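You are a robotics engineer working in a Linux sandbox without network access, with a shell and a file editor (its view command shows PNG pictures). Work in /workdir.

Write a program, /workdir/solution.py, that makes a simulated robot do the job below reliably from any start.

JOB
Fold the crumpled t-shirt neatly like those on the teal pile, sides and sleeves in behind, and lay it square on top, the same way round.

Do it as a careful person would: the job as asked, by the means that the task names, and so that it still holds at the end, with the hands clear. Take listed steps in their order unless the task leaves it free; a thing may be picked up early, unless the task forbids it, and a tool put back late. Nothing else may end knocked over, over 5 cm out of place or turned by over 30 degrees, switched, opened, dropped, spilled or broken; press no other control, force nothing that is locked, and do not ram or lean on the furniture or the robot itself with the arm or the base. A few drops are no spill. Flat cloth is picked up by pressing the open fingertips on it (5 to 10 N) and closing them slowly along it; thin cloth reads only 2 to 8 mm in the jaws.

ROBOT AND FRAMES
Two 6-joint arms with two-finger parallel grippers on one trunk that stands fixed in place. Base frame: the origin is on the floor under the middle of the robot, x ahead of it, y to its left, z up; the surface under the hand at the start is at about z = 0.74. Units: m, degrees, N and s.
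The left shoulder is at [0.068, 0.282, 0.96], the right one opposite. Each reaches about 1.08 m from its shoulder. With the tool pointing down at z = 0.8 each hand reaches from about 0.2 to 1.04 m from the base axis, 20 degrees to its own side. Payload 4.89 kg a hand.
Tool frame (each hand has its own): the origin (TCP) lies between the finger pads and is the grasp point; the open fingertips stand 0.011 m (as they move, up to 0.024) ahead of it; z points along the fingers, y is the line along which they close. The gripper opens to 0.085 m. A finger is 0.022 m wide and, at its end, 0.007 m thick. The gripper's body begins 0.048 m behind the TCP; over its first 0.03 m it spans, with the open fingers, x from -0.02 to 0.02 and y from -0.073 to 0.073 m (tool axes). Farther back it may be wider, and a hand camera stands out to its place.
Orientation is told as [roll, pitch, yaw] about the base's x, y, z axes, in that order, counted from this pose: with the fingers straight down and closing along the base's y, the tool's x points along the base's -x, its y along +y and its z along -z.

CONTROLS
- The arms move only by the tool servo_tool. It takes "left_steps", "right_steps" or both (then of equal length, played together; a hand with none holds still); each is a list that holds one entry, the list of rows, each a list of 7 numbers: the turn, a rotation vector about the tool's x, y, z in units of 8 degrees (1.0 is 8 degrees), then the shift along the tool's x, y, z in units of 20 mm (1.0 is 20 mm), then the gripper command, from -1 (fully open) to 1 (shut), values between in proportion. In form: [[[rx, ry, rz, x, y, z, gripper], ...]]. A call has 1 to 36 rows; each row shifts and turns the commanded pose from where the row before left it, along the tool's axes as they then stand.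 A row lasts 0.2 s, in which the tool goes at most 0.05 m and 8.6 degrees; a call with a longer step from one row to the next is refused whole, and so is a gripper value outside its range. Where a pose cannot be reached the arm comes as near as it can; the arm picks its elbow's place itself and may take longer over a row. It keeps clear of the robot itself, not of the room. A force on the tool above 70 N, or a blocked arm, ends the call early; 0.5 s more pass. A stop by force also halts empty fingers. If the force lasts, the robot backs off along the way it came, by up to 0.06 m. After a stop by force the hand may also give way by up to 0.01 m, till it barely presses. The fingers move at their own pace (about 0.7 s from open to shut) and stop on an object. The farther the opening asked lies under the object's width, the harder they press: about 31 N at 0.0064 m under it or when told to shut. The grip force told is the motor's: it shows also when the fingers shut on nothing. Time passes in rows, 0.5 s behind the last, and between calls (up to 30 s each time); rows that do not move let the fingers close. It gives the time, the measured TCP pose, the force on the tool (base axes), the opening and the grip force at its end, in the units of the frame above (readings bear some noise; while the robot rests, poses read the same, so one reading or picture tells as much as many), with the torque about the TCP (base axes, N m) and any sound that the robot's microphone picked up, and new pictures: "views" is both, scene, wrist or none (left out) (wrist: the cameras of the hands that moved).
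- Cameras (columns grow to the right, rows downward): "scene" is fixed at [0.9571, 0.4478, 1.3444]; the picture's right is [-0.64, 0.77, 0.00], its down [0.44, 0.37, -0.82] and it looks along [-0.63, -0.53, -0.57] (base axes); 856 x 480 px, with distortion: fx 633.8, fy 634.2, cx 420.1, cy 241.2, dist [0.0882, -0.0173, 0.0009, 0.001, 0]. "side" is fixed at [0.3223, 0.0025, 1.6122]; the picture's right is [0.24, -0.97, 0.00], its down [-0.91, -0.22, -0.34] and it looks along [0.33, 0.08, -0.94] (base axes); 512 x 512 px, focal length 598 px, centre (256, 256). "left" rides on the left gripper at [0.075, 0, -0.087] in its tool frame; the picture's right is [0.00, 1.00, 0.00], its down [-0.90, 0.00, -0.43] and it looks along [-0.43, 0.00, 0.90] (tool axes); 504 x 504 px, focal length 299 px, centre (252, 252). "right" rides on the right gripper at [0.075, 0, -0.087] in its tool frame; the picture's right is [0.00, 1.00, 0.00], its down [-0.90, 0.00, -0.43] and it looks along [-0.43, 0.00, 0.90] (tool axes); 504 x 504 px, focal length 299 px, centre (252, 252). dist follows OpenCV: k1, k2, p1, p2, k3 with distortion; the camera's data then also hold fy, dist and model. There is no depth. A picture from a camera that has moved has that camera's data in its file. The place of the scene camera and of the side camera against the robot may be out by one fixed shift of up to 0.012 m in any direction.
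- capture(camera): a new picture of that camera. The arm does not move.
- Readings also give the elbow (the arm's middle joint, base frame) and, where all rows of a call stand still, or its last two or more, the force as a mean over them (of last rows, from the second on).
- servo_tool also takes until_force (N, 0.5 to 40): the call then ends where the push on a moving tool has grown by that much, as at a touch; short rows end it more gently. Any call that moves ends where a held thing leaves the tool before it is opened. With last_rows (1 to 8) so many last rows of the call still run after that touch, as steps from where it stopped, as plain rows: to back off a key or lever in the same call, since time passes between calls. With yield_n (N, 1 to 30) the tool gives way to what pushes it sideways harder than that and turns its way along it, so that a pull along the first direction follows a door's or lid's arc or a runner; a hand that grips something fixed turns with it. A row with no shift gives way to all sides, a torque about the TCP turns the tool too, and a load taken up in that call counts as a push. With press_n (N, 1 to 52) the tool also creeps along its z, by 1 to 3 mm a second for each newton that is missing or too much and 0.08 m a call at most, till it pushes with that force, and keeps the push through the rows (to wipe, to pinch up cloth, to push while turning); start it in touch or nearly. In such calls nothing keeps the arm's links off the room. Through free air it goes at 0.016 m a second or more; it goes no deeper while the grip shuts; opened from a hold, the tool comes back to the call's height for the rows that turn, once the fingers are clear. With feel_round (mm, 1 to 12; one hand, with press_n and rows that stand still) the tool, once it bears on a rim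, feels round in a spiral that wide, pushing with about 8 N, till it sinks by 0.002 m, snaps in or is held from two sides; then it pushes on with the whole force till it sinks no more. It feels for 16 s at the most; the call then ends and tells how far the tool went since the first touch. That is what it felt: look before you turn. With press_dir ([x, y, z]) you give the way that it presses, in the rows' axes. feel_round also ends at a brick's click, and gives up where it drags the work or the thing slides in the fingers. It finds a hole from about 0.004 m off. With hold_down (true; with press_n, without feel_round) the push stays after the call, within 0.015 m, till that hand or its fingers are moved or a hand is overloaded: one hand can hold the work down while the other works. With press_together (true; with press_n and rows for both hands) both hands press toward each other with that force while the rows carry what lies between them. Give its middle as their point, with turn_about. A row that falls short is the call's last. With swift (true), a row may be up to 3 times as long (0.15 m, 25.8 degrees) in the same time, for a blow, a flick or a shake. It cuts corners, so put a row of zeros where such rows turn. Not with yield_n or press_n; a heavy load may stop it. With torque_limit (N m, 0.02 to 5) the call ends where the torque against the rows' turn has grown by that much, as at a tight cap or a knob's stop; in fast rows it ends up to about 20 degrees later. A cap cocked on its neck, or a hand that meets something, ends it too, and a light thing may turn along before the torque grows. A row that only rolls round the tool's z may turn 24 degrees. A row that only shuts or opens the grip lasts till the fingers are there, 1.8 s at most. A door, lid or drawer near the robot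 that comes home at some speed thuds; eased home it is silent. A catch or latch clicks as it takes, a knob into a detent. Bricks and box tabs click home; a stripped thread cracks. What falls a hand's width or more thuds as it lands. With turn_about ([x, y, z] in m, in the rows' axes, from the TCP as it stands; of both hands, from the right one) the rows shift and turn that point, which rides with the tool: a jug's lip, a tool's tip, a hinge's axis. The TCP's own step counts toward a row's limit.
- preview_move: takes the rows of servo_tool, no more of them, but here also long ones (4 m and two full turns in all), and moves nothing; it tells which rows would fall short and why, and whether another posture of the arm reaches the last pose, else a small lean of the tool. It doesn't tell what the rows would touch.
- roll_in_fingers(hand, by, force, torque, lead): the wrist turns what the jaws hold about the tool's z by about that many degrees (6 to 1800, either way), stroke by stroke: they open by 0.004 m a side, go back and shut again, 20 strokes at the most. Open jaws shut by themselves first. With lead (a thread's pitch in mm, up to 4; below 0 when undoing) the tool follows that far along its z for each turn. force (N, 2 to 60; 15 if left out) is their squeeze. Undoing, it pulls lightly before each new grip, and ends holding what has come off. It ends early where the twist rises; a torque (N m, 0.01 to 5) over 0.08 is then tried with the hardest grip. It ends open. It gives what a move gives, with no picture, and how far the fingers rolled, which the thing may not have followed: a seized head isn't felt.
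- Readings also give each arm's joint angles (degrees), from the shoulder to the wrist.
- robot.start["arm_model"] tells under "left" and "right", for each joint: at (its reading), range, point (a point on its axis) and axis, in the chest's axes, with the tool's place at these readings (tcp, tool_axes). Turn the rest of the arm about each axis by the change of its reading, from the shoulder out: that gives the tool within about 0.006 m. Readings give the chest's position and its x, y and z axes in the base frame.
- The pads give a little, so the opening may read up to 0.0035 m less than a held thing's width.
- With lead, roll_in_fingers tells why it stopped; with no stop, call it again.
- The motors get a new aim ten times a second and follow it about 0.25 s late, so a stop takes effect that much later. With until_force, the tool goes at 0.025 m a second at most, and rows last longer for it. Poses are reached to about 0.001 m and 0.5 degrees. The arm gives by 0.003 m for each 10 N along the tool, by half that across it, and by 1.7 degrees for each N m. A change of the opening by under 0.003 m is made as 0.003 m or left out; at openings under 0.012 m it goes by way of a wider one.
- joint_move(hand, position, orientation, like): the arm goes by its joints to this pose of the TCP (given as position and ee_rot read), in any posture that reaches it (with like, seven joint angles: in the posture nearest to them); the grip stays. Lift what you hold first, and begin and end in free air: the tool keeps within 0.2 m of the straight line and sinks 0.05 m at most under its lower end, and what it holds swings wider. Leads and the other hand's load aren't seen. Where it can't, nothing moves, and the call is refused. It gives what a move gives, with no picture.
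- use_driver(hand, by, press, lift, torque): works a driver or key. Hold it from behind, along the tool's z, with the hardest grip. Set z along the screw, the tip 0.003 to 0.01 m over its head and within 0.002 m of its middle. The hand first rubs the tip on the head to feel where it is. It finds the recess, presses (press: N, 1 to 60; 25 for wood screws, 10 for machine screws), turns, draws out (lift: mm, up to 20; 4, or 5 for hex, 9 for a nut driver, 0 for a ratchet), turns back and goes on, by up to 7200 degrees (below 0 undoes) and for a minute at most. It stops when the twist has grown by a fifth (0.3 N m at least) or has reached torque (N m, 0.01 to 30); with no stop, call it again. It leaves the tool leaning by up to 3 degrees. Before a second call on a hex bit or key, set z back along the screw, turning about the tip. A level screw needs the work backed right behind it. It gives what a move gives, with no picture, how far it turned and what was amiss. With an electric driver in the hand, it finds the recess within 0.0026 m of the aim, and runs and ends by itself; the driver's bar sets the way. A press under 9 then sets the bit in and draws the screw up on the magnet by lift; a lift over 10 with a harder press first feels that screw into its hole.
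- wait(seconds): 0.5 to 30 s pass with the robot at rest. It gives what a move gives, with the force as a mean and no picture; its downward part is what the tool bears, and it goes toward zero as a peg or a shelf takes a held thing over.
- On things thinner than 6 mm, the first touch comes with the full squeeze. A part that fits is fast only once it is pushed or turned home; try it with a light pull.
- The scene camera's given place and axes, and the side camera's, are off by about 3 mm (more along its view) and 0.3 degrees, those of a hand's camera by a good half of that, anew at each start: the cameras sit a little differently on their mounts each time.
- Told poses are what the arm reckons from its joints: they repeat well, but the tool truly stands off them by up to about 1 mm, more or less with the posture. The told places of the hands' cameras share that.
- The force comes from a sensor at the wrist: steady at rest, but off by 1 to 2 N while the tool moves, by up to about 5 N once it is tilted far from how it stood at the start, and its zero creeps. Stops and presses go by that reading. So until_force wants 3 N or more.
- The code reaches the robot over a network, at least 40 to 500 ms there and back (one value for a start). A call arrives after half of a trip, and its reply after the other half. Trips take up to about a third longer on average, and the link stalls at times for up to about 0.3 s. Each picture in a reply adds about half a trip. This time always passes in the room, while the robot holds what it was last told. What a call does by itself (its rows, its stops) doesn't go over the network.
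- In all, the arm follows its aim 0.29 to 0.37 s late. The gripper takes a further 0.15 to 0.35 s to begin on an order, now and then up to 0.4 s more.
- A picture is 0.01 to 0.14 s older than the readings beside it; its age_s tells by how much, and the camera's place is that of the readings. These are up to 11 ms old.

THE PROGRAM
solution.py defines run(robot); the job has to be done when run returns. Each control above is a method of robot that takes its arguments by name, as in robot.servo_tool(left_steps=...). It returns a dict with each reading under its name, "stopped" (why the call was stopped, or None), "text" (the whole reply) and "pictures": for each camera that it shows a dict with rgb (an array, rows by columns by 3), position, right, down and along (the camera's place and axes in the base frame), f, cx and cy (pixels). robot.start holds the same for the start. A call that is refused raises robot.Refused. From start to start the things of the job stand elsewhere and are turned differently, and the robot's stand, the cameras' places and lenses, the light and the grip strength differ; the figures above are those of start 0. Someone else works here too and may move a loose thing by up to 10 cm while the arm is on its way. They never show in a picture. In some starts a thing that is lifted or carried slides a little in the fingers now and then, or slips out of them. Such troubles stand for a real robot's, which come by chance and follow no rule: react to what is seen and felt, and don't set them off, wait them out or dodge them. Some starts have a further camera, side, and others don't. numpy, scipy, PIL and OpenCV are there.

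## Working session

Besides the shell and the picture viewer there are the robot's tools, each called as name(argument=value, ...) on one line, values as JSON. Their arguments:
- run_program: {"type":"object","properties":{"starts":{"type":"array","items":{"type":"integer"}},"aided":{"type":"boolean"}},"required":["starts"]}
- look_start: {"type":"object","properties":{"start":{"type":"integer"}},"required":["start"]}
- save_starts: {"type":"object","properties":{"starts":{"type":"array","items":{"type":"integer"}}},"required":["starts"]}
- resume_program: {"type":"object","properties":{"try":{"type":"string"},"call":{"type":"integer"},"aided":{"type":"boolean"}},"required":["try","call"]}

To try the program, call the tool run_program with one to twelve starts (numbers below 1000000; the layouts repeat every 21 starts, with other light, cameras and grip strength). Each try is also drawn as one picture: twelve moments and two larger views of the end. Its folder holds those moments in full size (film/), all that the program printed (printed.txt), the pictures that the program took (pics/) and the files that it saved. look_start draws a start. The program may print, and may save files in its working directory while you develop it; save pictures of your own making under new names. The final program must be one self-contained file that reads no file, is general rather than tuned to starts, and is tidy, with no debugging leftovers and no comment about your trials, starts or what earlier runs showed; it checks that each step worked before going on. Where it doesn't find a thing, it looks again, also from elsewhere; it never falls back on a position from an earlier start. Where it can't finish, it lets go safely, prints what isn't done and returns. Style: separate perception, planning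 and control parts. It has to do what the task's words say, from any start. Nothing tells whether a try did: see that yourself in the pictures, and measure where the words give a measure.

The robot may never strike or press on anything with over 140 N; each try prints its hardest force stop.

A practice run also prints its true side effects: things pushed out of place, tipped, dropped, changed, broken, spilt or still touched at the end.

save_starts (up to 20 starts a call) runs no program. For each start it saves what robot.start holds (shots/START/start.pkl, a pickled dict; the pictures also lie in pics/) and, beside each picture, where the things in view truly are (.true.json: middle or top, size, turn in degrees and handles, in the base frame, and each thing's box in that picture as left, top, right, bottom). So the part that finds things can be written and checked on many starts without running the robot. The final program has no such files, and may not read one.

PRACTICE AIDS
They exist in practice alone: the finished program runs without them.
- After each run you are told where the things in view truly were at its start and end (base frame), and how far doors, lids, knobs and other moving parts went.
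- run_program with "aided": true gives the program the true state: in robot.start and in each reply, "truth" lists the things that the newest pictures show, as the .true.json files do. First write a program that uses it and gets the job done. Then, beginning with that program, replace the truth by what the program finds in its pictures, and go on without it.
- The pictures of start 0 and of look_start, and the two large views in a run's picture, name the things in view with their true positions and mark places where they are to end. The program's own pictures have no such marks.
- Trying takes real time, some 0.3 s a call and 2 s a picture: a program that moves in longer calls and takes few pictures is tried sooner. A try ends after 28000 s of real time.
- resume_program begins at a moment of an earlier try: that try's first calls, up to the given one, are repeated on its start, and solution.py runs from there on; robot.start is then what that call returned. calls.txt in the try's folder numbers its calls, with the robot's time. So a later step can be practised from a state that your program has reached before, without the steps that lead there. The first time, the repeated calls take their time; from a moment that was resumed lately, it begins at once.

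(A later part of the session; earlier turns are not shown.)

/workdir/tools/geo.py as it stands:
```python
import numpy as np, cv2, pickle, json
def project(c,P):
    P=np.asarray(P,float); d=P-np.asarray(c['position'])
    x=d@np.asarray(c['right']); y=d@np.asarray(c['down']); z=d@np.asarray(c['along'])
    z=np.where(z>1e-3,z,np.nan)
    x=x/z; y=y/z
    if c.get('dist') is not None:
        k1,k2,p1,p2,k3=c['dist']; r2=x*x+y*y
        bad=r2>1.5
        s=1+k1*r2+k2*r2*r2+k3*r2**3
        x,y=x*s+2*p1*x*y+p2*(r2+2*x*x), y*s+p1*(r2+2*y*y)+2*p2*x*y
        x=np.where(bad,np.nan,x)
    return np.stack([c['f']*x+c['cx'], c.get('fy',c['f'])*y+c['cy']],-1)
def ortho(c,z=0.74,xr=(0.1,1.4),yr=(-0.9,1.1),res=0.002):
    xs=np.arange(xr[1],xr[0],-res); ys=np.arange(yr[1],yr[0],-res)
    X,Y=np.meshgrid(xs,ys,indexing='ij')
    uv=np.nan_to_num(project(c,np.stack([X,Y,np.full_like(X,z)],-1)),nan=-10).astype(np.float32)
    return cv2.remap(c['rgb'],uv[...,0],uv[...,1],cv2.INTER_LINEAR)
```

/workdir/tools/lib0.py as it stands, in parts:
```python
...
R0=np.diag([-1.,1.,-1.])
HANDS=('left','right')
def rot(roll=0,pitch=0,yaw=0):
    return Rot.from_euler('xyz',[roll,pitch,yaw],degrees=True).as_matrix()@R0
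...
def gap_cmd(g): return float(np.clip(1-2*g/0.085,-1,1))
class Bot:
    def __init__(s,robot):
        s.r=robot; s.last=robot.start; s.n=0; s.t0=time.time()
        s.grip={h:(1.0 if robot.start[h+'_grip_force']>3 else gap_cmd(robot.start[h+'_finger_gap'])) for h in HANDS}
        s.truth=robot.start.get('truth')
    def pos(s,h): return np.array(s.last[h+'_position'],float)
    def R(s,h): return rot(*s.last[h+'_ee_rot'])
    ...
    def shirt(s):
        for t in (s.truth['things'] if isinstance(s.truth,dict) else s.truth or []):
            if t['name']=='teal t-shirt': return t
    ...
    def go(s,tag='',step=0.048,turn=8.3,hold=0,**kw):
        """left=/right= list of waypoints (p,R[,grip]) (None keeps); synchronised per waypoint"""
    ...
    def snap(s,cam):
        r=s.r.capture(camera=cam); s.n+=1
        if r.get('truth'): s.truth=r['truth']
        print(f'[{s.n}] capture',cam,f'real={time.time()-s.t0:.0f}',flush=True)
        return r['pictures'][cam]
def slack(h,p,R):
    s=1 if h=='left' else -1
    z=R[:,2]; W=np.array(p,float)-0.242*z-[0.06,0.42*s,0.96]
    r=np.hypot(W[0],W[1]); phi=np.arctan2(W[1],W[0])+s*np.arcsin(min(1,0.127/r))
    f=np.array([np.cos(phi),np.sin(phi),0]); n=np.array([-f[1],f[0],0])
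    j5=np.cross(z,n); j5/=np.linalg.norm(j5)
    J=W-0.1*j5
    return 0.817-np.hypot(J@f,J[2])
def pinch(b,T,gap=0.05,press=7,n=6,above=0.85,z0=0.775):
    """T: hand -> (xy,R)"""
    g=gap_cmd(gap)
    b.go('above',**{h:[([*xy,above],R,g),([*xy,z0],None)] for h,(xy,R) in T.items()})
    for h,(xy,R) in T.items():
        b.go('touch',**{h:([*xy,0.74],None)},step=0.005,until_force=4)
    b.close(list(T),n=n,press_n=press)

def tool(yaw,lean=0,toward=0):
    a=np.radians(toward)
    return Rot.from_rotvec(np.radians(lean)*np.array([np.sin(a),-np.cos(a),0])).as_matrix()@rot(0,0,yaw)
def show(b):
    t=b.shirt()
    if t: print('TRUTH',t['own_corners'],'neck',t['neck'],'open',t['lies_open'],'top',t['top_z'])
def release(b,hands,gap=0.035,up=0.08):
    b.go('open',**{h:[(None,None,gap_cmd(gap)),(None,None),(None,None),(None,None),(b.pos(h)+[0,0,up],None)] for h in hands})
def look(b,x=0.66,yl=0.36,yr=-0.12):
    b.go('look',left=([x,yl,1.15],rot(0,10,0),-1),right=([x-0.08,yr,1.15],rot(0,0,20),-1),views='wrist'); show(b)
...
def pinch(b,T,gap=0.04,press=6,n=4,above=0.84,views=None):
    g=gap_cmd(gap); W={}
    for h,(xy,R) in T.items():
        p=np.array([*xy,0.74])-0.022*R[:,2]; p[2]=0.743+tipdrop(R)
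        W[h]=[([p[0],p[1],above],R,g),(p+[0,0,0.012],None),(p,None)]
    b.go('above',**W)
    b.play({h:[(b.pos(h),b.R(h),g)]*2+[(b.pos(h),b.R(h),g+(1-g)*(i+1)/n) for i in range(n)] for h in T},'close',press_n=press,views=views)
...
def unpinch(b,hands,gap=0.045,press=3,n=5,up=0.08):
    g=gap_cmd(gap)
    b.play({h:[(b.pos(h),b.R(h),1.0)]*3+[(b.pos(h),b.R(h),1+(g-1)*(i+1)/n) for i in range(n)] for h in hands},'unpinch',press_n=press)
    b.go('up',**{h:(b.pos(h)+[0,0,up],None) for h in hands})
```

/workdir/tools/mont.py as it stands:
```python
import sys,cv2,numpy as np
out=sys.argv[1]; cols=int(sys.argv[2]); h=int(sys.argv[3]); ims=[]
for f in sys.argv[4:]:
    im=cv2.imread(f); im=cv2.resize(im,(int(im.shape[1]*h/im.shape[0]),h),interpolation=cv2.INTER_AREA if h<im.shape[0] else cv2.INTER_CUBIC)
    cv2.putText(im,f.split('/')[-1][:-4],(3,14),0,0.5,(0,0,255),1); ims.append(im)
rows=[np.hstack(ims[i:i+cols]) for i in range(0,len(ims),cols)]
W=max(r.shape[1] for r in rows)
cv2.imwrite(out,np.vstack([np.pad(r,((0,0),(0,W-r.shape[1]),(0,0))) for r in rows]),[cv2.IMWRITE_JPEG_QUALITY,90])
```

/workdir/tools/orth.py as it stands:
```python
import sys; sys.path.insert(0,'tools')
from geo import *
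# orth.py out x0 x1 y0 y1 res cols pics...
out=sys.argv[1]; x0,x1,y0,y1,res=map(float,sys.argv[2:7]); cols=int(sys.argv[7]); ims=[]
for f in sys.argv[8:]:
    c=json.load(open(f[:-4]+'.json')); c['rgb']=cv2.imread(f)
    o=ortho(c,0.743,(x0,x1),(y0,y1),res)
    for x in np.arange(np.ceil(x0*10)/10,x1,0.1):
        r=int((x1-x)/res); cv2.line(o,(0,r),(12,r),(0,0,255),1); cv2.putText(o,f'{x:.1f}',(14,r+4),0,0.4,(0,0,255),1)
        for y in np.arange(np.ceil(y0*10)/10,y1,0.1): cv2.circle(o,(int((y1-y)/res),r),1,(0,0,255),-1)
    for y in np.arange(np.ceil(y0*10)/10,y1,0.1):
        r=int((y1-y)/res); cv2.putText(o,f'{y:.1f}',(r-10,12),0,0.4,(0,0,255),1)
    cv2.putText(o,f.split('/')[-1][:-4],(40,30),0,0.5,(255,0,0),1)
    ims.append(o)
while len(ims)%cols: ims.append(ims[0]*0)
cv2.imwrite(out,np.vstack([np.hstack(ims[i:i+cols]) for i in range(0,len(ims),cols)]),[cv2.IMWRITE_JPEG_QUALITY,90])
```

View /workdir/view/a.jpg

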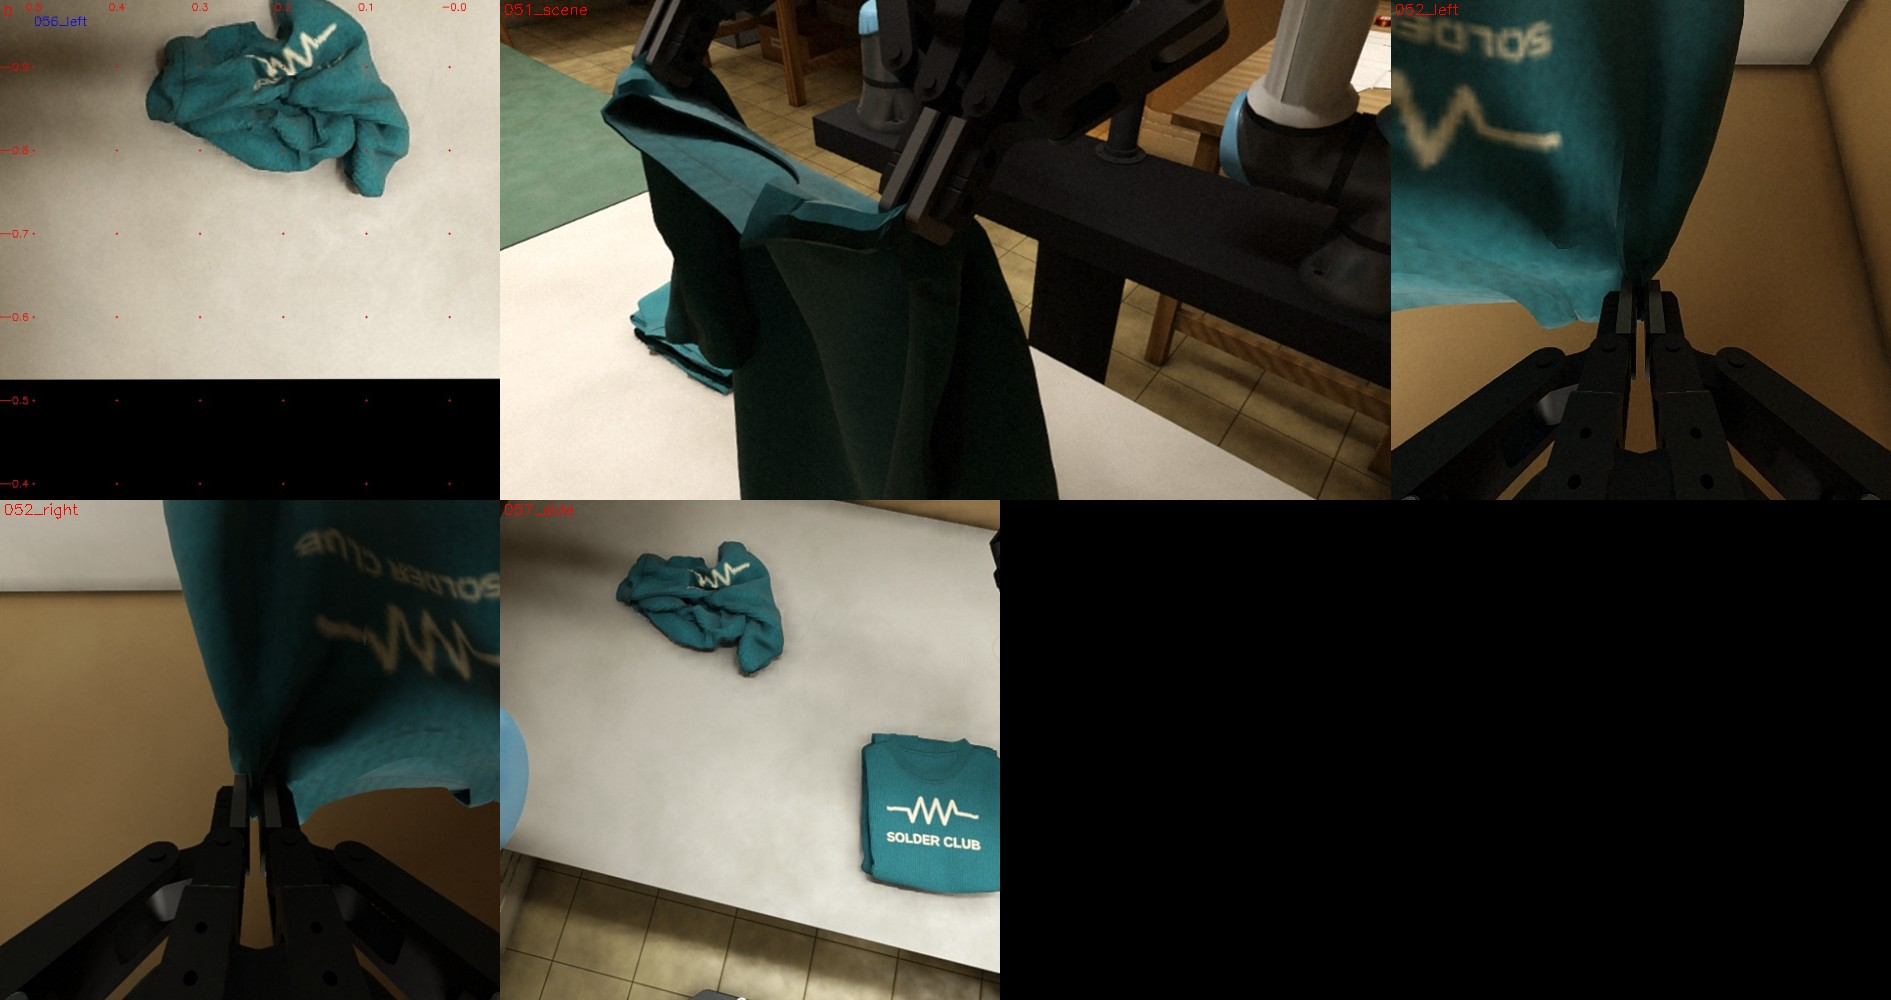

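```bash
cd /workdir; cat > tools/t3.py <<'E'
exec(open('tools/lib0.py').read())
from scipy.optimize import brentq
def maxx(h,y,z,R):
    xs=np.arange(1.2,0.3,-0.005)
    for x in xs:
        if slack(h,[x,y,z],R)>0.012: return x
    return np.nan
for z in (0.77,1.0,1.2):
  print('z',z)
  for y in (-0.1,0.0,0.1,0.2,0.3,0.4):
    s=''
    for lean,tw in ((0,0),(30,0),(45,0),(30,45),(45,45),(60,45),(80,45)):
        s+=f' {lean}/{tw}:{maxx("right",y,z,tool(0,lean,tw)):.2f}'
    print('  right y',y,s)
  for y in (-0.3,-0.1,0.1,0.42):
    s=''
    for lean,tw in ((0,0),(20,0),(30,0),(45,0),(30,-20),(60,0),(80,0)):
        s+=f' {lean}/{tw}:{maxx("left",y,z,tool(0,lean,tw)):.2f}'
    print('  left y',y,s)
E
python3 tools/t3.py
```

```text
z 0.77
  right y -0.1  0/0:0.91 30/0:1.02 45/0:1.05 30/45:1.02 45/45:1.05 60/45:1.05 80/45:1.01
  right y 0.0  0/0:0.87 30/0:0.98 45/0:1.01 30/45:0.98 45/45:1.02 60/45:1.02 80/45:0.99
  right y 0.1  0/0:0.81 30/0:0.92 45/0:0.95 30/45:0.94 45/45:0.97 60/45:0.98 80/45:0.94
  right y 0.2  0/0:0.73 30/0:0.84 45/0:0.87 30/45:0.87 45/45:0.91 60/45:0.92 80/45:0.88
  right y 0.3  0/0:0.62 30/0:0.73 45/0:0.76 30/45:0.78 45/45:0.83 60/45:0.84 80/45:0.80
  right y 0.4  0/0:0.46 30/0:0.57 45/0:0.60 30/45:0.67 45/45:0.72 60/45:0.73 80/45:0.68
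  left y -0.3  0/0:0.62 20/0:0.70 30/0:0.73 45/0:0.76 30/-20:0.77 60/0:0.75 80/0:0.66
  left y -0.1  0/0:0.81 20/0:0.89 30/0:0.92 45/0:0.95 30/-20:0.94 60/0:0.95 80/0:0.90
  left y 0.1  0/0:0.91 20/0:0.99 30/0:1.02 45/0:1.05 30/-20:1.03 60/0:1.06 80/0:1.03
  left y 0.42  0/0:0.97 20/0:1.05 30/0:1.08 45/0:1.11 30/-20:1.08 60/0:1.12 80/0:1.09
z 1.0
  right y -0.1  0/0:0.86 30/0:1.00 45/0:1.04 30/45:0.99 45/45:1.04 60/45:1.06 80/45:1.05
  right y 0.0  0/0:0.81 30/0:0.95 45/0:1.00 30/45:0.96 45/45:1.01 60/45:1.03 80/45:1.03
  right y 0.1  0/0:0.75 30/0:0.89 45/0:0.94 30/45:0.91 45/45:0.96 60/45:0.99 80/45:0.99
  right y 0.2  0/0:0.66 30/0:0.80 45/0:0.85 30/45:0.84 45/45:0.90 60/45:0.93 80/45:0.93
  right y 0.3  0/0:0.54 30/0:0.68 45/0:0.74 30/45:0.75 45/45:0.82 60/45:0.85 80/45:0.85
  right y 0.4  0/0:0.33 30/0:0.50 45/0:0.57 30/45:0.62 45/45:0.70 60/45:0.75 80/45:0.75
  left y -0.3  0/0:0.54 20/0:0.64 30/0:0.68 45/0:0.74 30/-20:0.73 60/0:0.77 80/0:0.73
  left y -0.1  0/0:0.75 20/0:0.85 30/0:0.89 45/0:0.94 30/-20:0.91 60/0:0.96 80/0:0.95
  left y 0.1  0/0:0.86 20/0:0.96 30/0:1.00 45/0:1.04 30/-20:1.00 60/0:1.07 80/0:1.07
  left y 0.42  0/0:0.92 20/0:1.02 30/0:1.06 45/0:1.10 30/-20:1.05 60/0:1.13 80/0:1.13
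z 1.2
  right y -0.1  0/0:0.74 30/0:0.91 45/0:0.98 30/45:0.91 45/45:0.97 60/45:1.02 80/45:1.03
  right y 0.0  0/0:0.69 30/0:0.86 45/0:0.93 30/45:0.87 45/45:0.94 60/45:0.98 80/45:1.00
  right y 0.1  0/0:0.61 30/0:0.78 45/0:0.86 30/45:0.81 45/45:0.89 60/45:0.94 80/45:0.96
  right y 0.2  0/0:0.49 30/0:0.68 45/0:0.76 30/45:0.73 45/45:0.82 60/45:0.88 80/45:0.90
  right y 0.3  0/0:nan 30/0:0.51 45/0:0.61 30/45:0.63 45/45:0.73 60/45:0.79 80/45:0.82
  right y 0.4  0/0:nan 30/0:nan 45/0:nan 30/45:0.45 45/45:0.59 60/45:0.67 80/45:0.71
  left y -0.3  0/0:nan 20/0:0.43 30/0:0.51 45/0:0.61 30/-20:0.59 60/0:0.68 80/0:0.69
  left y -0.1  0/0:0.61 20/0:0.73 30/0:0.78 45/0:0.86 30/-20:0.81 60/0:0.90 80/0:0.92
  left y 0.1  0/0:0.74 20/0:0.86 30/0:0.91 45/0:0.98 30/-20:0.92 60/0:1.02 80/0:1.04
  left y 0.42  0/0:0.82 20/0:0.93 30/0:0.98 45/0:1.04 30/-20:0.97 60/0:1.09 80/0:1.11
```

```bash
cd /workdir; cat > tools/e7.py <<'E'
def run(robot):
    b=Bot(robot)
    def P(x,z,l=20,w=0.18,yc=0.16): return {'left':([x,yc+w/2,z],tool(0,l,0)),'right':([x,yc-w/2,z],tool(0,l,0))}
    b.go('ready',hold=6,**P(0.86,1.22,50)); show(b); b.snap('side')
    W=[P(0.855,1.18,50),P(0.83,1.14,50),P(0.49,0.81,15),P(0.455,0.785,10),P(0.435,0.775,10)]
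    b.go('lay',step=0.035,left=[w['left'] for w in W],right=[w['right'] for w in W],views='wrist'); show(b)
    unpinch(b,HANDS); look(b,0.74,0.2,-0.25); b.snap('side')
E
cat > tools/dry.py <<'E'
"""kinematic dry run: python3 tools/dry.py lx ly lz rx ry rz"""
import sys,json
exec(open('solution.py').read())
class Fake:
    def __init__(s,a):
        s.p={'left':np.array(a[:3]),'right':np.array(a[3:6])}; s.R={h:rot() for h in HANDS}; s.start=s.rep()
    def rep(s):
        d={'t':0,'stopped':None,'text':'','pictures':{c:None for c in('left','right','scene','side')}}
        for h in HANDS: d.update({h+'_position':s.p[h].round(4).tolist(),h+'_ee_rot':Rot.from_matrix(s.R[h]@R0).as_euler('xyz',degrees=True).round(1).tolist(),h+'_force':0,h+'_finger_gap':0.003,h+'_grip_force':30})
        return d
    def capture(s,**k): return s.rep()
    def servo_tool(s,**k):
        for h in HANDS:
            for r in k.get(h+'_steps',[[]])[0]:
                r=np.array(r); m=3 if k.get('swift') else 1
                if np.linalg.norm(r[3:6])*.02>0.05*m or np.linalg.norm(r[:3])*8>8.6*m: print('TOO LONG',r)
                s.p[h]=s.p[h]+s.R[h]@r[3:6]*.02; s.R[h]=s.R[h]@Rot.from_rotvec(r[:3]*8,degrees=True).as_matrix()
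        return s.rep()
run(Fake(list(map(float,sys.argv[1:]))))
E
cat tools/lib0.py tools/e7.py > solution.py; python3 tools/dry.py 0.5 0.32 1.3 0.5 0.14 1.3 | grep -v '^\['
```

```text
LOW SLACK right ready -0.01
```

resume_program(try="007_start0", call=28, aided=true)

```text
start 0: the program ran to its end; ended at 131 s after 7 calls; force stops 0; side effects: none; picture: runs/009_start0/film.png
truly, at the start (base frame, m): teal t-shirt middle [0.633, 0.031, 0.766], its own corners (two of the hem, then the upper outer ends) [[0.579, 0.006, 0.746], [0.603, 0.054, 0.742], [0.644, -0.002, 0.741], [0.627, 0.177, 0.747]], the middle of its top edge [0.672, 0.071, 0.742], 20% lying open; folded teal t-shirt middle [0.587, -0.219, 0.771], turned -82.0 degrees; folded teal t-shirt middle [0.599, -0.207, 0.75], turned -84.0 degrees
truly, at the end (base frame, m): teal t-shirt middle [0.574, 0.168, 0.749], its own corners (two of the hem, then the upper outer ends) [[0.759, 0.337, 0.742], [0.794, 0.029, 0.742], [0.552, 0.081, 0.762], [0.548, 0.266, 0.759]], the middle of its top edge [0.468, 0.166, 0.746], 64% lying open; folded teal t-shirt middle [0.587, -0.219, 0.771], turned -82.0 degrees; folded teal t-shirt middle [0.599, -0.207, 0.75], turned -84.0 degrees
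[1] ready t=116.4 real=19 l [0.8597, 0.252, 1.2195] [-0.1, -49.9, 0.4] F[0.4, 0.9, -2.8] gap 0.0036 28.1 | r [0.8599, 0.0719, 1.2197] [0.2, -49.8, 0.3] F[-0.6, 1.5, -0.6] gap 0.0036 30.9 
TRUTH [[0.834, 0.295, 0.773], [0.845, 0.018, 0.769], [0.894, 0.066, 1.046], [0.878, 0.262, 1.043]] neck [0.911, 0.162, 1.19] open 0.11 top 1.216
[2] capture side real=21
[3] lay t=122.1 real=46 l [0.4357, 0.251, 0.7754] [0.3, -10.1, 0.1] F[0.6, 0.7, 1.7] gap 0.0032 28.8 | r [0.4372, 0.0714, 0.7747] [0.0, -10.3, -0.2] F[1.0, -0.4, 2.4] gap 0.0036 31.1 
TRUTH [[0.76, 0.337, 0.742], [0.794, 0.029, 0.742], [0.553, 0.084, 0.763], [0.544, 0.251, 0.769]] neck [0.469, 0.161, 0.751] open 0.62 top 0.781
[4] unpinch t=125.5 real=65 l [0.436, 0.2509, 0.7711] [0.3, -10.0, 0.1] F[-0.4, 0.3, 0.2] gap 0.0448 0.0 | r [0.4373, 0.0708, 0.7719] [0.1, -10.3, -0.2] F[0.5, -0.3, -0.2] gap 0.0448 0.0 
[5] up t=126.8 real=72 l [0.4361, 0.2514, 0.8502] [0.3, -10.0, 0.1] F[-0.5, 0.6, -0.9] gap 0.0448 0.0 | r [0.4372, 0.0713, 0.8512] [0.1, -10.3, -0.2] F[0.1, 0.0, -0.7] gap 0.0448 0.1 
[6] look t=130.3 real=77 l [0.7403, 0.1995, 1.1508] [-0.1, 9.8, -0.2] F[-0.2, 0.2, 0.1] gap 0.0848 0.1 | r [0.6607, -0.2495, 1.1502] [0.1, 0.0, 20.0] F[0.8, 0.2, -0.6] gap 0.0848 0.0 
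TRUTH [[0.759, 0.337, 0.742], [0.794, 0.029, 0.742], [0.552, 0.081, 0.762], [0.548, 0.266, 0.759]] neck [0.468, 0.166, 0.746] open 0.64 top 0.78
[7] capture side real=78
```

```bash
cd /workdir; P=$(ls -d runs/* | tail -1)/pics; python3 tools/orth.py view/b.jpg 0.36 0.96 -0.14 0.46 0.001 1 $(ls $P/*left.png | tail -1); python3 tools/mont.py view/a.jpg 3 500 view/b.jpg $(ls $P/*side.png) $(ls $P/*left.png | tail -2 | head -1) $(ls $P/*right.png | tail -2| head -1)
```

```text
(no output)
```

View /workdir/view/a.jpg

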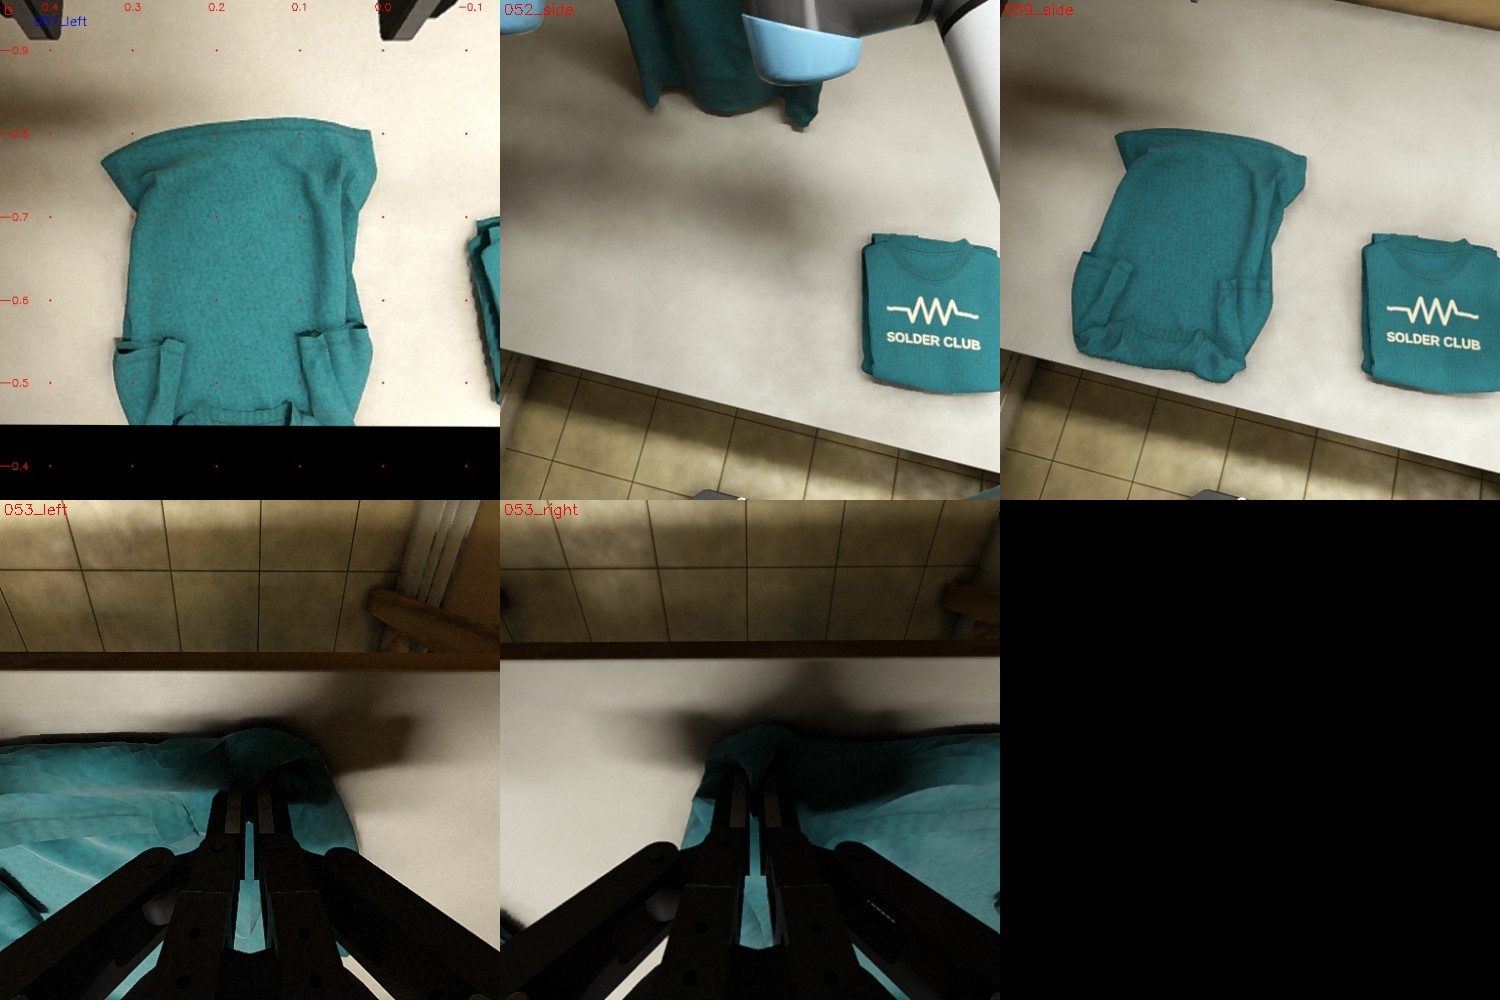

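```bash
cd /workdir; cat >> tools/lib0.py <<'E'
def frame(b):
    t=b.shirt(); n=np.array(t['neck'][:2]); c=np.array(t['own_corners'])[:2,:2].mean(0)
    v=(c-n)/np.linalg.norm(c-n); u=np.array([v[1],-v[0]]); yaw=np.degrees(np.arctan2(-v[1],-v[0]))
    print('frame',n,u,v,yaw,np.linalg.norm(c-n))
    return n,u,v,yaw
def over(b,x=0.74,y=0.2):
    b.go('look',left=([x,y,1.2],rot(0,10,0),-1),right=([0.5,-0.2,1.0],rot(0,0,0),-1),views='wrist'); show(b)
E
cat > tools/e8.py <<'E'
def tuck(b,n,u,v,yaw,s):
    out=np.array([*(s*u),0]); oa=np.degrees(np.arctan2(out[1],out[0]))
    R={'left':tool(yaw,10,yaw),'right':tool(yaw)}
    pinch(b,{'left':(n+s*0.1075*u+0.06*v,R['left']),'right':(n+s*0.1075*u+0.41*v,R['right'])},gap=0.04,views='wrist')
    p={h:b.pos(h) for h in HANDS}; Z=np.array([0,0,1.])
    turn=lambda a:Rot.from_rotvec(np.radians(a)*np.cross(Z,out)).as_matrix()
    b.go('raise',step=0.04,hold=2,**{h:[(p[h]-0.02*out+0.04*Z,None),(p[h]-0.16*out+0.18*Z,None)] for h in HANDS},views='both'); show(b)
    b.go('lower',step=0.025,**{h:[(p[h]-0.125*out+0.15*Z,None),(p[h]+0.02*out+0.02*Z,turn(30)@R[h]),(p[h]+0.04*out+0.004*Z,turn(40)@R[h])] for h in HANDS},views='both'); show(b)
    b.go('open',**{h:[(None,None,gap_cmd(0.02)),(None,None),(None,None),(None,None),(b.pos(h)+0.03*out+0.01*Z,None),(b.pos(h)+0.04*out+0.08*Z,None)] for h in HANDS})
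def run(robot):
    b=Bot(robot)
    def P(x,z,l,t=15,w=0.30,yc=0.23): return {'left':([x,yc+w/2,z],tool(90,l,0)),'right':([x,yc-w/2,z],tool(90,l,t))}
    W=[P(0.65,1.28,50,20)]+[P(0.91,1.24,65,30)]*4+[P(0.90,1.19,65,30),P(0.52,0.81,30,0),P(0.48,0.785,20,0),P(0.465,0.775,20,0)]
    b.go('lay',step=0.04,left=[w['left'] for w in W],right=[w['right'] for w in W]); show(b)
    release(b,HANDS); over(b,0.78)
    n,u,v,yaw=frame(b)
    tuck(b,n,u,v,yaw,-1)
    over(b,0.78)
E
cat tools/lib0.py tools/e8.py > solution.py; python3 tools/dry.py 0.4 0.38 1.3 0.4 0.08 1.3 2>&1| grep -v '^\[' | head -3
```

```text
LOW SLACK left look -0.028
Traceback (most recent call last):
  File "/workdir/tools/dry.py", line 19, in <module>
```

resume_program(try="006_start0", call=22, aided=true)

```text
start 0: the program ran to its end; ended at 124 s after 9 calls; force stops 0; side effects: none; picture: runs/010_start0/film.png
truly, at the start (base frame, m): teal t-shirt middle [0.633, 0.031, 0.766], its own corners (two of the hem, then the upper outer ends) [[0.579, 0.006, 0.746], [0.603, 0.054, 0.742], [0.644, -0.002, 0.741], [0.627, 0.177, 0.747]], the middle of its top edge [0.672, 0.071, 0.742], 20% lying open; folded teal t-shirt middle [0.587, -0.219, 0.771], turned -82.0 degrees; folded teal t-shirt middle [0.599, -0.207, 0.75], turned -84.0 degrees
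truly, at the end (base frame, m): teal t-shirt middle [0.676, 0.202, 0.747], its own corners (two of the hem, then the upper outer ends) [[0.487, 0.355, 0.751], [0.502, 0.136, 0.741], [0.773, 0.18, 0.745], [0.832, 0.339, 0.755]], the middle of its top edge [0.878, 0.167, 0.742], 62% lying open; folded teal t-shirt middle [0.587, -0.219, 0.771], turned -82.0 degrees; folded teal t-shirt middle [0.599, -0.207, 0.75], turned -84.0 degrees
 [0.783, -0.039, 0.756], [0.841, 0.377, 0.755]] neck [0.885, 0.208, 0.744] open 0.84 top 0.767
frame [0.885 0.208] [0.07106983 0.99747134] [-0.99747134  0.07106983] -4.075437197686487 0.4010140271860824
[4] above t=102.6 real=101 l [0.8136, 0.1047, 0.7699] [0.0, -9.9, -3.9] F[-0.9, 0.6, -0.2] gap 0.0404 0.1 | r [0.4682, 0.1301, 0.7693] [0.0, -0.1, -3.9] F[0.2, -0.4, 2.3] gap 0.0404 0.1 
[5] close t=110.6 real=153 l [0.815, 0.1046, 0.7672] [-0.4, -10.0, -3.8] F[-1.6, 0.0, 5.7] gap 0.0036 26.2 | r [0.4692, 0.1306, 0.769] [-0.1, -0.1, -4.1] F[-0.1, -0.5, 6.2] gap 0.0036 12.5 
[6] raise t=113.7 real=181 l [0.8257, 0.2636, 0.9439] [-0.1, -9.9, -3.8] F[-0.6, 0.4, -1.4] gap 0.0036 25.8 | r [0.4793, 0.2892, 0.9461] [-0.1, 0.0, -4.0] F[1.7, 0.1, -0.4] gap 0.0036 11.7 
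TRUTH [[0.462, 0.399, 0.743], [0.515, 0.245, 0.864], [0.8, 0.244, 0.788], [0.837, 0.363, 0.755]] neck [0.883, 0.26, 0.828] open 0.32 top 0.938
[7] lower t=117.8 real=216 l [0.8127, 0.0637, 0.7719] [40.2, -7.7, -10.5] F[-0.4, 1.5, -1.5] gap 0.0036 25.5 | r [0.4666, 0.0914, 0.7723] [39.9, 0.1, -4.1] F[0.0, 0.6, -0.5] gap 0.0032 11.8 
TRUTH [[0.488, 0.354, 0.75], [0.502, 0.136, 0.741], [0.773, 0.179, 0.745], [0.832, 0.339, 0.756]] neck [0.878, 0.167, 0.742] open 0.62 top 0.771
[8] open t=121.2 real=235 l [0.8093, 0.0238, 0.8514] [40.1, -7.7, -10.5] F[-1.0, 0.9, -0.9] gap 0.0196 0.0 | r [0.4635, 0.051, 0.8515] [40.1, 0.0, -4.3] F[0.1, -0.4, -0.8] gap 0.0204 0.0 
LOW SLACK left look -0.028
[9] look t=123.8 real=238 l [0.783, 0.1752, 1.1511] [5.8, 6.5, -0.8] F[-1.4, 1.1, -0.7] gap 0.0848 0.1 | r [0.4965, -0.1722, 0.9836] [4.8, -0.1, -0.5] F[0.6, 0.5, 0.1] gap 0.0848 0.0 
SHORT t: 123.8
left_position: [0.783, 0.1752, 1.1511]
left_ee_rot: [5.8, 6.5, -0.8]
left_force: [-1.4, 1.1, -0.7]
left_moment: [-0.14, -0.16, -0.01]
left_finger_gap: 0.0848
left_grip_force: 0.1
left_joint angles: [10.1, 56.5, 0.0, 1.4, 50.5, 94.7, 9.3]
left_elbow: [0.4079, 0.3512, 1.195]
left hand out of reach, approached as far as the arm can: row 8 (row 8: joint 3 at its end (1 is at the shoulder); short by 0.012 m and 1.0 degrees)
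right_position: [0.4965, -0.1722, 0.9836]
right_ee_rot: [4.8, -0.1, -0.5]
right_force: [0.6, 0.5, 0.1]
right_moment: [-0.07, 0.11, 0.01]
right_finger_gap: 0.0848
right_grip_force: 0.0
right_joint angles: [11.7, 2.1, 0.0, 112.3, 115.6, 85.4, 12.2]
right_elbow: [0.074, 
TRUTH [[0.487, 0.355, 0.751], [0.502, 0.136, 0.741], [0.773, 0.18, 0.745], [0.832, 0.339, 0.755]] neck [0.878, 0.167, 0.742] open 0.62 top 0.772
```

```bash
cd /workdir; R=$(ls -d runs/* | tail -1); P=$R/pics; tail -12 $R/calls.txt | tr '\n' ';'; python3 tools/orth.py view/b.jpg 0.36 0.96 -0.1 0.5 0.001 2 $(ls $P/*left.png | head -1) $(ls $P/*left.png | tail -1); python3 tools/mont.py view/c.jpg 2 340 $(ls $P/*scene.png); python3 - <<'E'
import cv2,numpy as np
a=cv2.imread('/workdir/view/b.jpg'); b=cv2.imread('/workdir/view/c.jpg'); W=max(a.shape[1],b.shape[1])
cv2.imwrite('/workdir/view/a.jpg',np.vstack([np.pad(r,((0,0),(0,W-r.shape[1]),(0,0))) for r in (a,b)]))
E
```

```text
20 76.9 s servo_tool;21 81.3 s servo_tool;22 84.2 s servo_tool;23 92.4 s servo_tool;24 95.2 s servo_tool;25 98.8 s servo_tool;26 102.6 s servo_tool;27 110.6 s servo_tool;28 113.7 s servo_tool;29 117.8 s servo_tool;30 121.2 s servo_tool;31 123.8 s servo_tool;
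```

View /workdir/view/a.jpg

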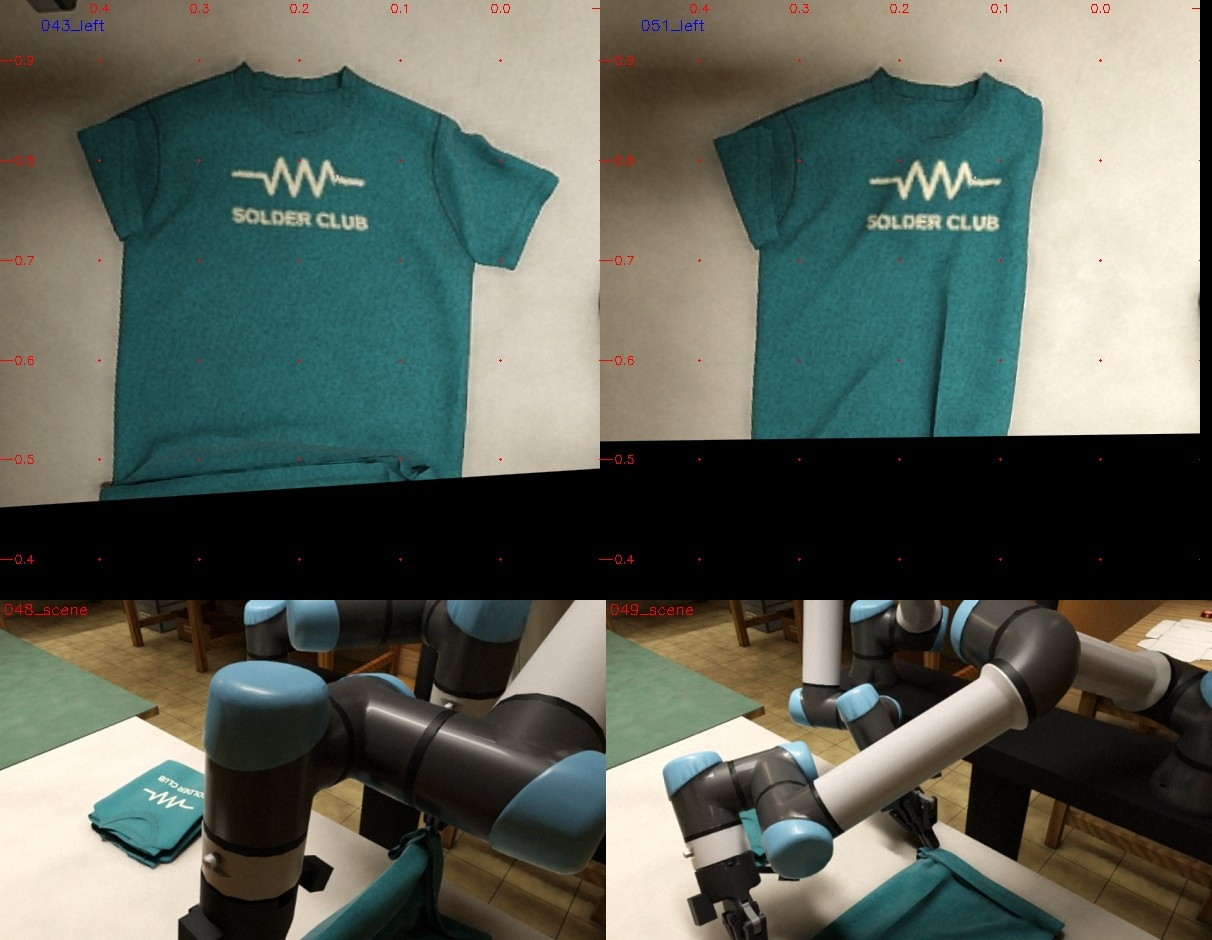

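```bash
cd /workdir; python3 - <<'E'
s=open('tools/lib0.py').read()
s=s[:s.index('def over(')]
s+='''def over(b,x=0.68,y=0.22):
    b.go('look',left=([x,y,1.2],rot(0,10,0),-1),right=([0.5,-0.25,1.0],rot(0,0,0),-1),views='wrist'); show(b)
Z=np.array([0,0,1.])
def tuck(b,n,u,v,yaw,s,vh=0.42,inward=0.16,end=0.04):
    out=np.array([*(s*u),0])
    R={'left':tool(yaw,10,yaw),'right':tool(yaw)}
    pinch(b,{'left':(n+s*0.105*u+0.05*v,R['left']),'right':(n+s*0.105*u+vh*v,R['right'])},gap=0.04,views='wrist')
    p={h:b.pos(h) for h in HANDS}
    turn=lambda a:Rot.from_rotvec(np.radians(a)*np.cross(Z,out)).as_matrix()
    b.go('raise',step=0.04,hold=2,**{h:[(p[h]-0.02*out+0.04*Z,None),(p[h]-inward*out+0.18*Z,None)] for h in HANDS}); show(b)
    b.go('lower',step=0.025,**{h:[(p[h]-(inward-0.035)*out+0.15*Z,None),(p[h]+(end-0.02)*out+0.02*Z,turn(30)@R[h]),(p[h]+end*out+0.004*Z,turn(40)@R[h])] for h in HANDS}); show(b)
    b.go('open',**{h:[(None,None,gap_cmd(0.02)),(None,None),(None,None),(None,None),(b.pos(h)+0.03*out+0.01*Z,None),(b.pos(h)+0.04*out+0.08*Z,None)] for h in HANDS})
def stack(b,n,u,v,yaw,c,pyaw,vm=0.225,gap=0.05):
    pinch(b,{'left':(n+0.075*u+vm*v,tool(yaw-90)),'right':(n-0.075*u+vm*v,tool(yaw+90))},gap=gap,views='wrist')
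    b.go('raise',step=0.03,**{h:(b.pos(h)+0.31*Z,None) for h in HANDS},views='both'); show(b)
    a=np.radians(pyaw); f=np.array([np.cos(a),np.sin(a),0]); l=np.array([-f[1],f[0],0]); c=np.array([*c,0.781])
    def P(d,z,lean): return {h:(c+d*f+s*0.075*l+z*Z,tool(pyaw-s*90,lean,pyaw)) for h,s in(('left',1),('right',-1))}
    b.go('carry',step=0.03,hold=6,**P(0.125,0.275,20),views='both'); show(b)
    W=[P(0.12,0.245,20),P(-0.085,0.045,45),P(-0.112,0.025,50)]
    b.go('lay',step=0.02,**{h:[w[h] for w in W] for h in HANDS},views='both'); show(b)
    b.go('open',**{h:[(None,None,gap_cmd(0.022)),(None,None),(None,None),(None,None),(b.pos(h)-0.04*f+0.01*Z,None),(b.pos(h)-0.05*f+0.1*Z,None)] for h in HANDS})
    b.go('look',left=([0.5,0.25,1.0],rot(0,0,0),-1),right=([c[0]+0.03,c[1],1.03],rot(0,10,0),-1),views='both'); show(b)
'''
open('tools/lib0.py','w').write(s)
E
cat > tools/e9.py <<'E'
def run(robot):
    b=Bot(robot)
    u=np.array([0.164,0.986]); v=np.array([-0.986,0.164])
    pinch(b,{'left':(np.array([0.806,0.301])-0.012*u+0.007*v,tool(-9.4)),'right':(np.array([0.749,-0.042])+0.012*u+0.007*v,tool(-9.4))},views='wrist')
    def P(x,z,l,t=0,w=0.285,yc=0.23): return {'left':([x,yc+w/2,z],tool(0,l,0)),'right':([x,yc-w/2,z],tool(0,l,t))}
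    b.go('lift',left=[(b.pos('left')+[-0.03,0,0.1],None),P(0.6,1.28,30)['left']],right=[(b.pos('right')+[-0.03,0,0.1],None),P(0.6,1.28,30)['right']],views='both'); show(b)
    W=[P(0.91,1.24,65,30)]*5+[P(0.90,1.19,65,30),P(0.52,0.81,30,0),P(0.48,0.785,25,0),P(0.465,0.772,25,0)]
    b.go('lay',step=0.04,left=[w['left'] for w in W],right=[w['right'] for w in W]); show(b)
    release(b,HANDS); over(b)
    tuck(b,*frame(b),-1); over(b)
E
cat tools/lib0.py tools/e9.py > solution.py; python3 tools/dry.py 0.66 0.36 1.15 0.58 -0.12 1.15 2>&1| grep -v '^\[' | head -3
```

```text
Traceback (most recent call last):
  File "/workdir/tools/dry.py", line 19, in <module>
    run(Fake(list(map(float,sys.argv[1:]))))
```

resume_program(try="005_start0", call=18, aided=true)

```text
start 0: the program ran to its end; ended at 123 s after 12 calls; force stops 0; side effects: none; picture: runs/011_start0/film.png
truly, at the start (base frame, m): teal t-shirt middle [0.633, 0.031, 0.766], its own corners (two of the hem, then the upper outer ends) [[0.579, 0.006, 0.746], [0.603, 0.054, 0.742], [0.644, -0.002, 0.741], [0.627, 0.177, 0.747]], the middle of its top edge [0.672, 0.071, 0.742], 20% lying open; folded teal t-shirt middle [0.587, -0.219, 0.771], turned -82.0 degrees; folded teal t-shirt middle [0.599, -0.207, 0.75], turned -84.0 degrees
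truly, at the end (base frame, m): teal t-shirt middle [0.712, 0.247, 0.751], its own corners (two of the hem, then the upper outer ends) [[0.48, 0.376, 0.769], [0.658, 0.121, 0.76], [0.796, 0.219, 0.743], [0.833, 0.358, 0.757]], the middle of its top edge [0.883, 0.213, 0.743], 54% lying open; folded teal t-shirt middle [0.587, -0.219, 0.771], turned -82.0 degrees; folded teal t-shirt middle [0.599, -0.207, 0.75], turned -84.0 degrees
 top 1.275
[4] lay t=92.2 real=126 l [0.4626, 0.372, 0.7733] [-0.2, -25.0, 0.2] F[0.0, 0.3, 0.0] gap 0.0024 23.3 | r [0.4674, 0.0858, 0.7714] [-0.1, -25.4, 0.4] F[0.3, 0.5, 0.9] gap 0.0036 10.3 
TRUTH [[0.481, 0.373, 0.757], [0.484, 0.085, 0.752], [0.812, -0.007, 0.752], [0.823, 0.391, 0.758]] neck [0.845, 0.248, 0.741] open 0.8 top 0.77
[5] open t=95.0 real=142 l [0.4629, 0.3716, 0.8531] [0.2, -24.7, 0.0] F[-0.4, 0.3, -1.1] gap 0.0356 0.1 | r [0.4672, 0.0857, 0.8515] [-0.1, -25.3, 0.4] F[0.7, 1.1, -0.6] gap 0.0356 0.0 
[6] look t=98.1 real=148 l [0.68, 0.2209, 1.2007] [-0.2, 9.7, 0.3] F[-1.3, 1.0, -0.4] gap 0.0848 0.2 | r [0.499, -0.2504, 0.9995] [-0.1, -0.2, 0.0] F[0.7, 0.2, -0.5] gap 0.0852 0.0 
TRUTH [[0.475, 0.386, 0.762], [0.491, 0.08, 0.76], [0.812, -0.007, 0.752], [0.822, 0.391, 0.758]] neck [0.845, 0.248, 0.741] open 0.8 top 0.771
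frame [0.845 0.248] [-0.04140094  0.99914261] [-0.99914261 -0.04140094] 2.3727771273658362 0.3623106401970552
[7] above t=101.9 real=155 l [0.7937, 0.1415, 0.7687] [0.2, -9.6, 2.3] F[-0.2, 0.2, -0.7] gap 0.04 0.1 | r [0.4298, 0.1271, 0.769] [0.0, 0.2, 2.1] F[0.9, -0.1, -0.5] gap 0.04 0.0 
[8] close t=109.9 real=209 l [0.7954, 0.1415, 0.7673] [0.0, -9.9, 2.3] F[-0.3, -0.6, 6.3] gap 0.0036 12.5 | r [0.4299, 0.127, 0.7641] [0.0, 0.0, 2.0] F[-0.4, -0.7, 5.2] gap 0.0 24.2 
[9] raise t=113.0 real=228 l [0.7889, 0.3012, 0.9437] [0.2, -9.7, 2.2] F[-0.2, -0.5, -1.4] gap 0.0036 11.5 | r [0.4228, 0.2861, 0.9419] [0.0, 0.0, 2.0] F[0.7, 0.2, -0.5] gap 0.0 24.8 
TRUTH [[0.472, 0.373, 0.77], [0.663, 0.131, 0.76], [0.805, 0.262, 0.788], [0.826, 0.382, 0.757]] neck [0.859, 0.285, 0.822] open 0.45 top 0.938
[10] lower t=116.5 real=252 l [0.7972, 0.101, 0.7724] [40.2, -7.8, -4.1] F[-0.1, 1.0, -0.7] gap 0.0036 11.8 | r [0.4321, 0.0872, 0.7677] [40.2, 0.1, 2.4] F[-0.3, -1.2, -0.4] gap 0.0 25.2 
TRUTH [[0.48, 0.375, 0.769], [0.658, 0.121, 0.76], [0.796, 0.219, 0.743], [0.833, 0.358, 0.757]] neck [0.882, 0.213, 0.742] open 0.54 top 0.781
[11] open t=119.2 real=266 l [0.7986, 0.0609, 0.8523] [40.1, -7.8, -4.2] F[-0.5, 1.6, -1.6] gap 0.0196 0.2 | r [0.4338, 0.0471, 0.8476] [40.2, 0.1, 2.3] F[-0.2, -0.8, -0.1] gap 0.02 0.0 
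[12] look t=122.2 real=269 l [0.6804, 0.219, 1.2005] [0.0, 10.0, 0.3] F[-0.4, 1.0, 0.4] gap 0.0848 0.1 | r [0.5017, -0.2488, 1.0008] [0.0, 0.0, 0.4] F[0.2, -0.9, -0.7] gap 0.0848 0.2 
TRUTH [[0.48, 0.376, 0.769], [0.658, 0.121, 0.76], [0.796, 0.219, 0.743], [0.833, 0.358, 0.757]] neck [0.883, 0.213, 0.743] open 0.54 top 0.782
```

```bash
cd /workdir; R=$(ls -d runs/* | tail -1); P=$R/pics; tail -13 $R/calls.txt | tr '\n' ';'; ls $P/*.png | xargs -n1 basename | tr '\n' ' '; cat > tools/stackv.py <<'E'
import cv2,numpy as np,sys
I=[cv2.imread(f) for f in sys.argv[1:]]; W=max(a.shape[1] for a in I)
cv2.imwrite('/workdir/view/a.jpg',np.vstack([np.pad(r,((0,0),(0,W-r.shape[1]),(0,0))) for r in I]))
E
L=($(ls $P/*left.png)); Rr=($(ls $P/*right.png)); python3 tools/orth.py view/b.jpg 0.36 0.96 -0.1 0.5 0.001 2 ${L[-3]} ${L[-1]}; python3 tools/mont.py view/c.jpg 4 300 ${L[-5]} ${Rr[-5]} ${L[-2]} ${Rr[-2]}; python3 tools/stackv.py view/b.jpg view/c.jpg
```

```text
18 68.7 s capture;19 72.1 s servo_tool;20 80.5 s servo_tool;21 84.5 s servo_tool;22 92.2 s servo_tool;23 95.0 s servo_tool;24 98.1 s servo_tool;25 101.9 s servo_tool;26 109.9 s servo_tool;27 113.0 s servo_tool;28 116.5 s servo_tool;29 119.2 s servo_tool;30 122.2 s servo_tool;033_side.png 035_left.png 035_right.png 037_left.png 037_right.png 037_scene.png 041_left.png 041_right.png 044_left.png 044_right.png 050_left.png 050_right.png 
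```

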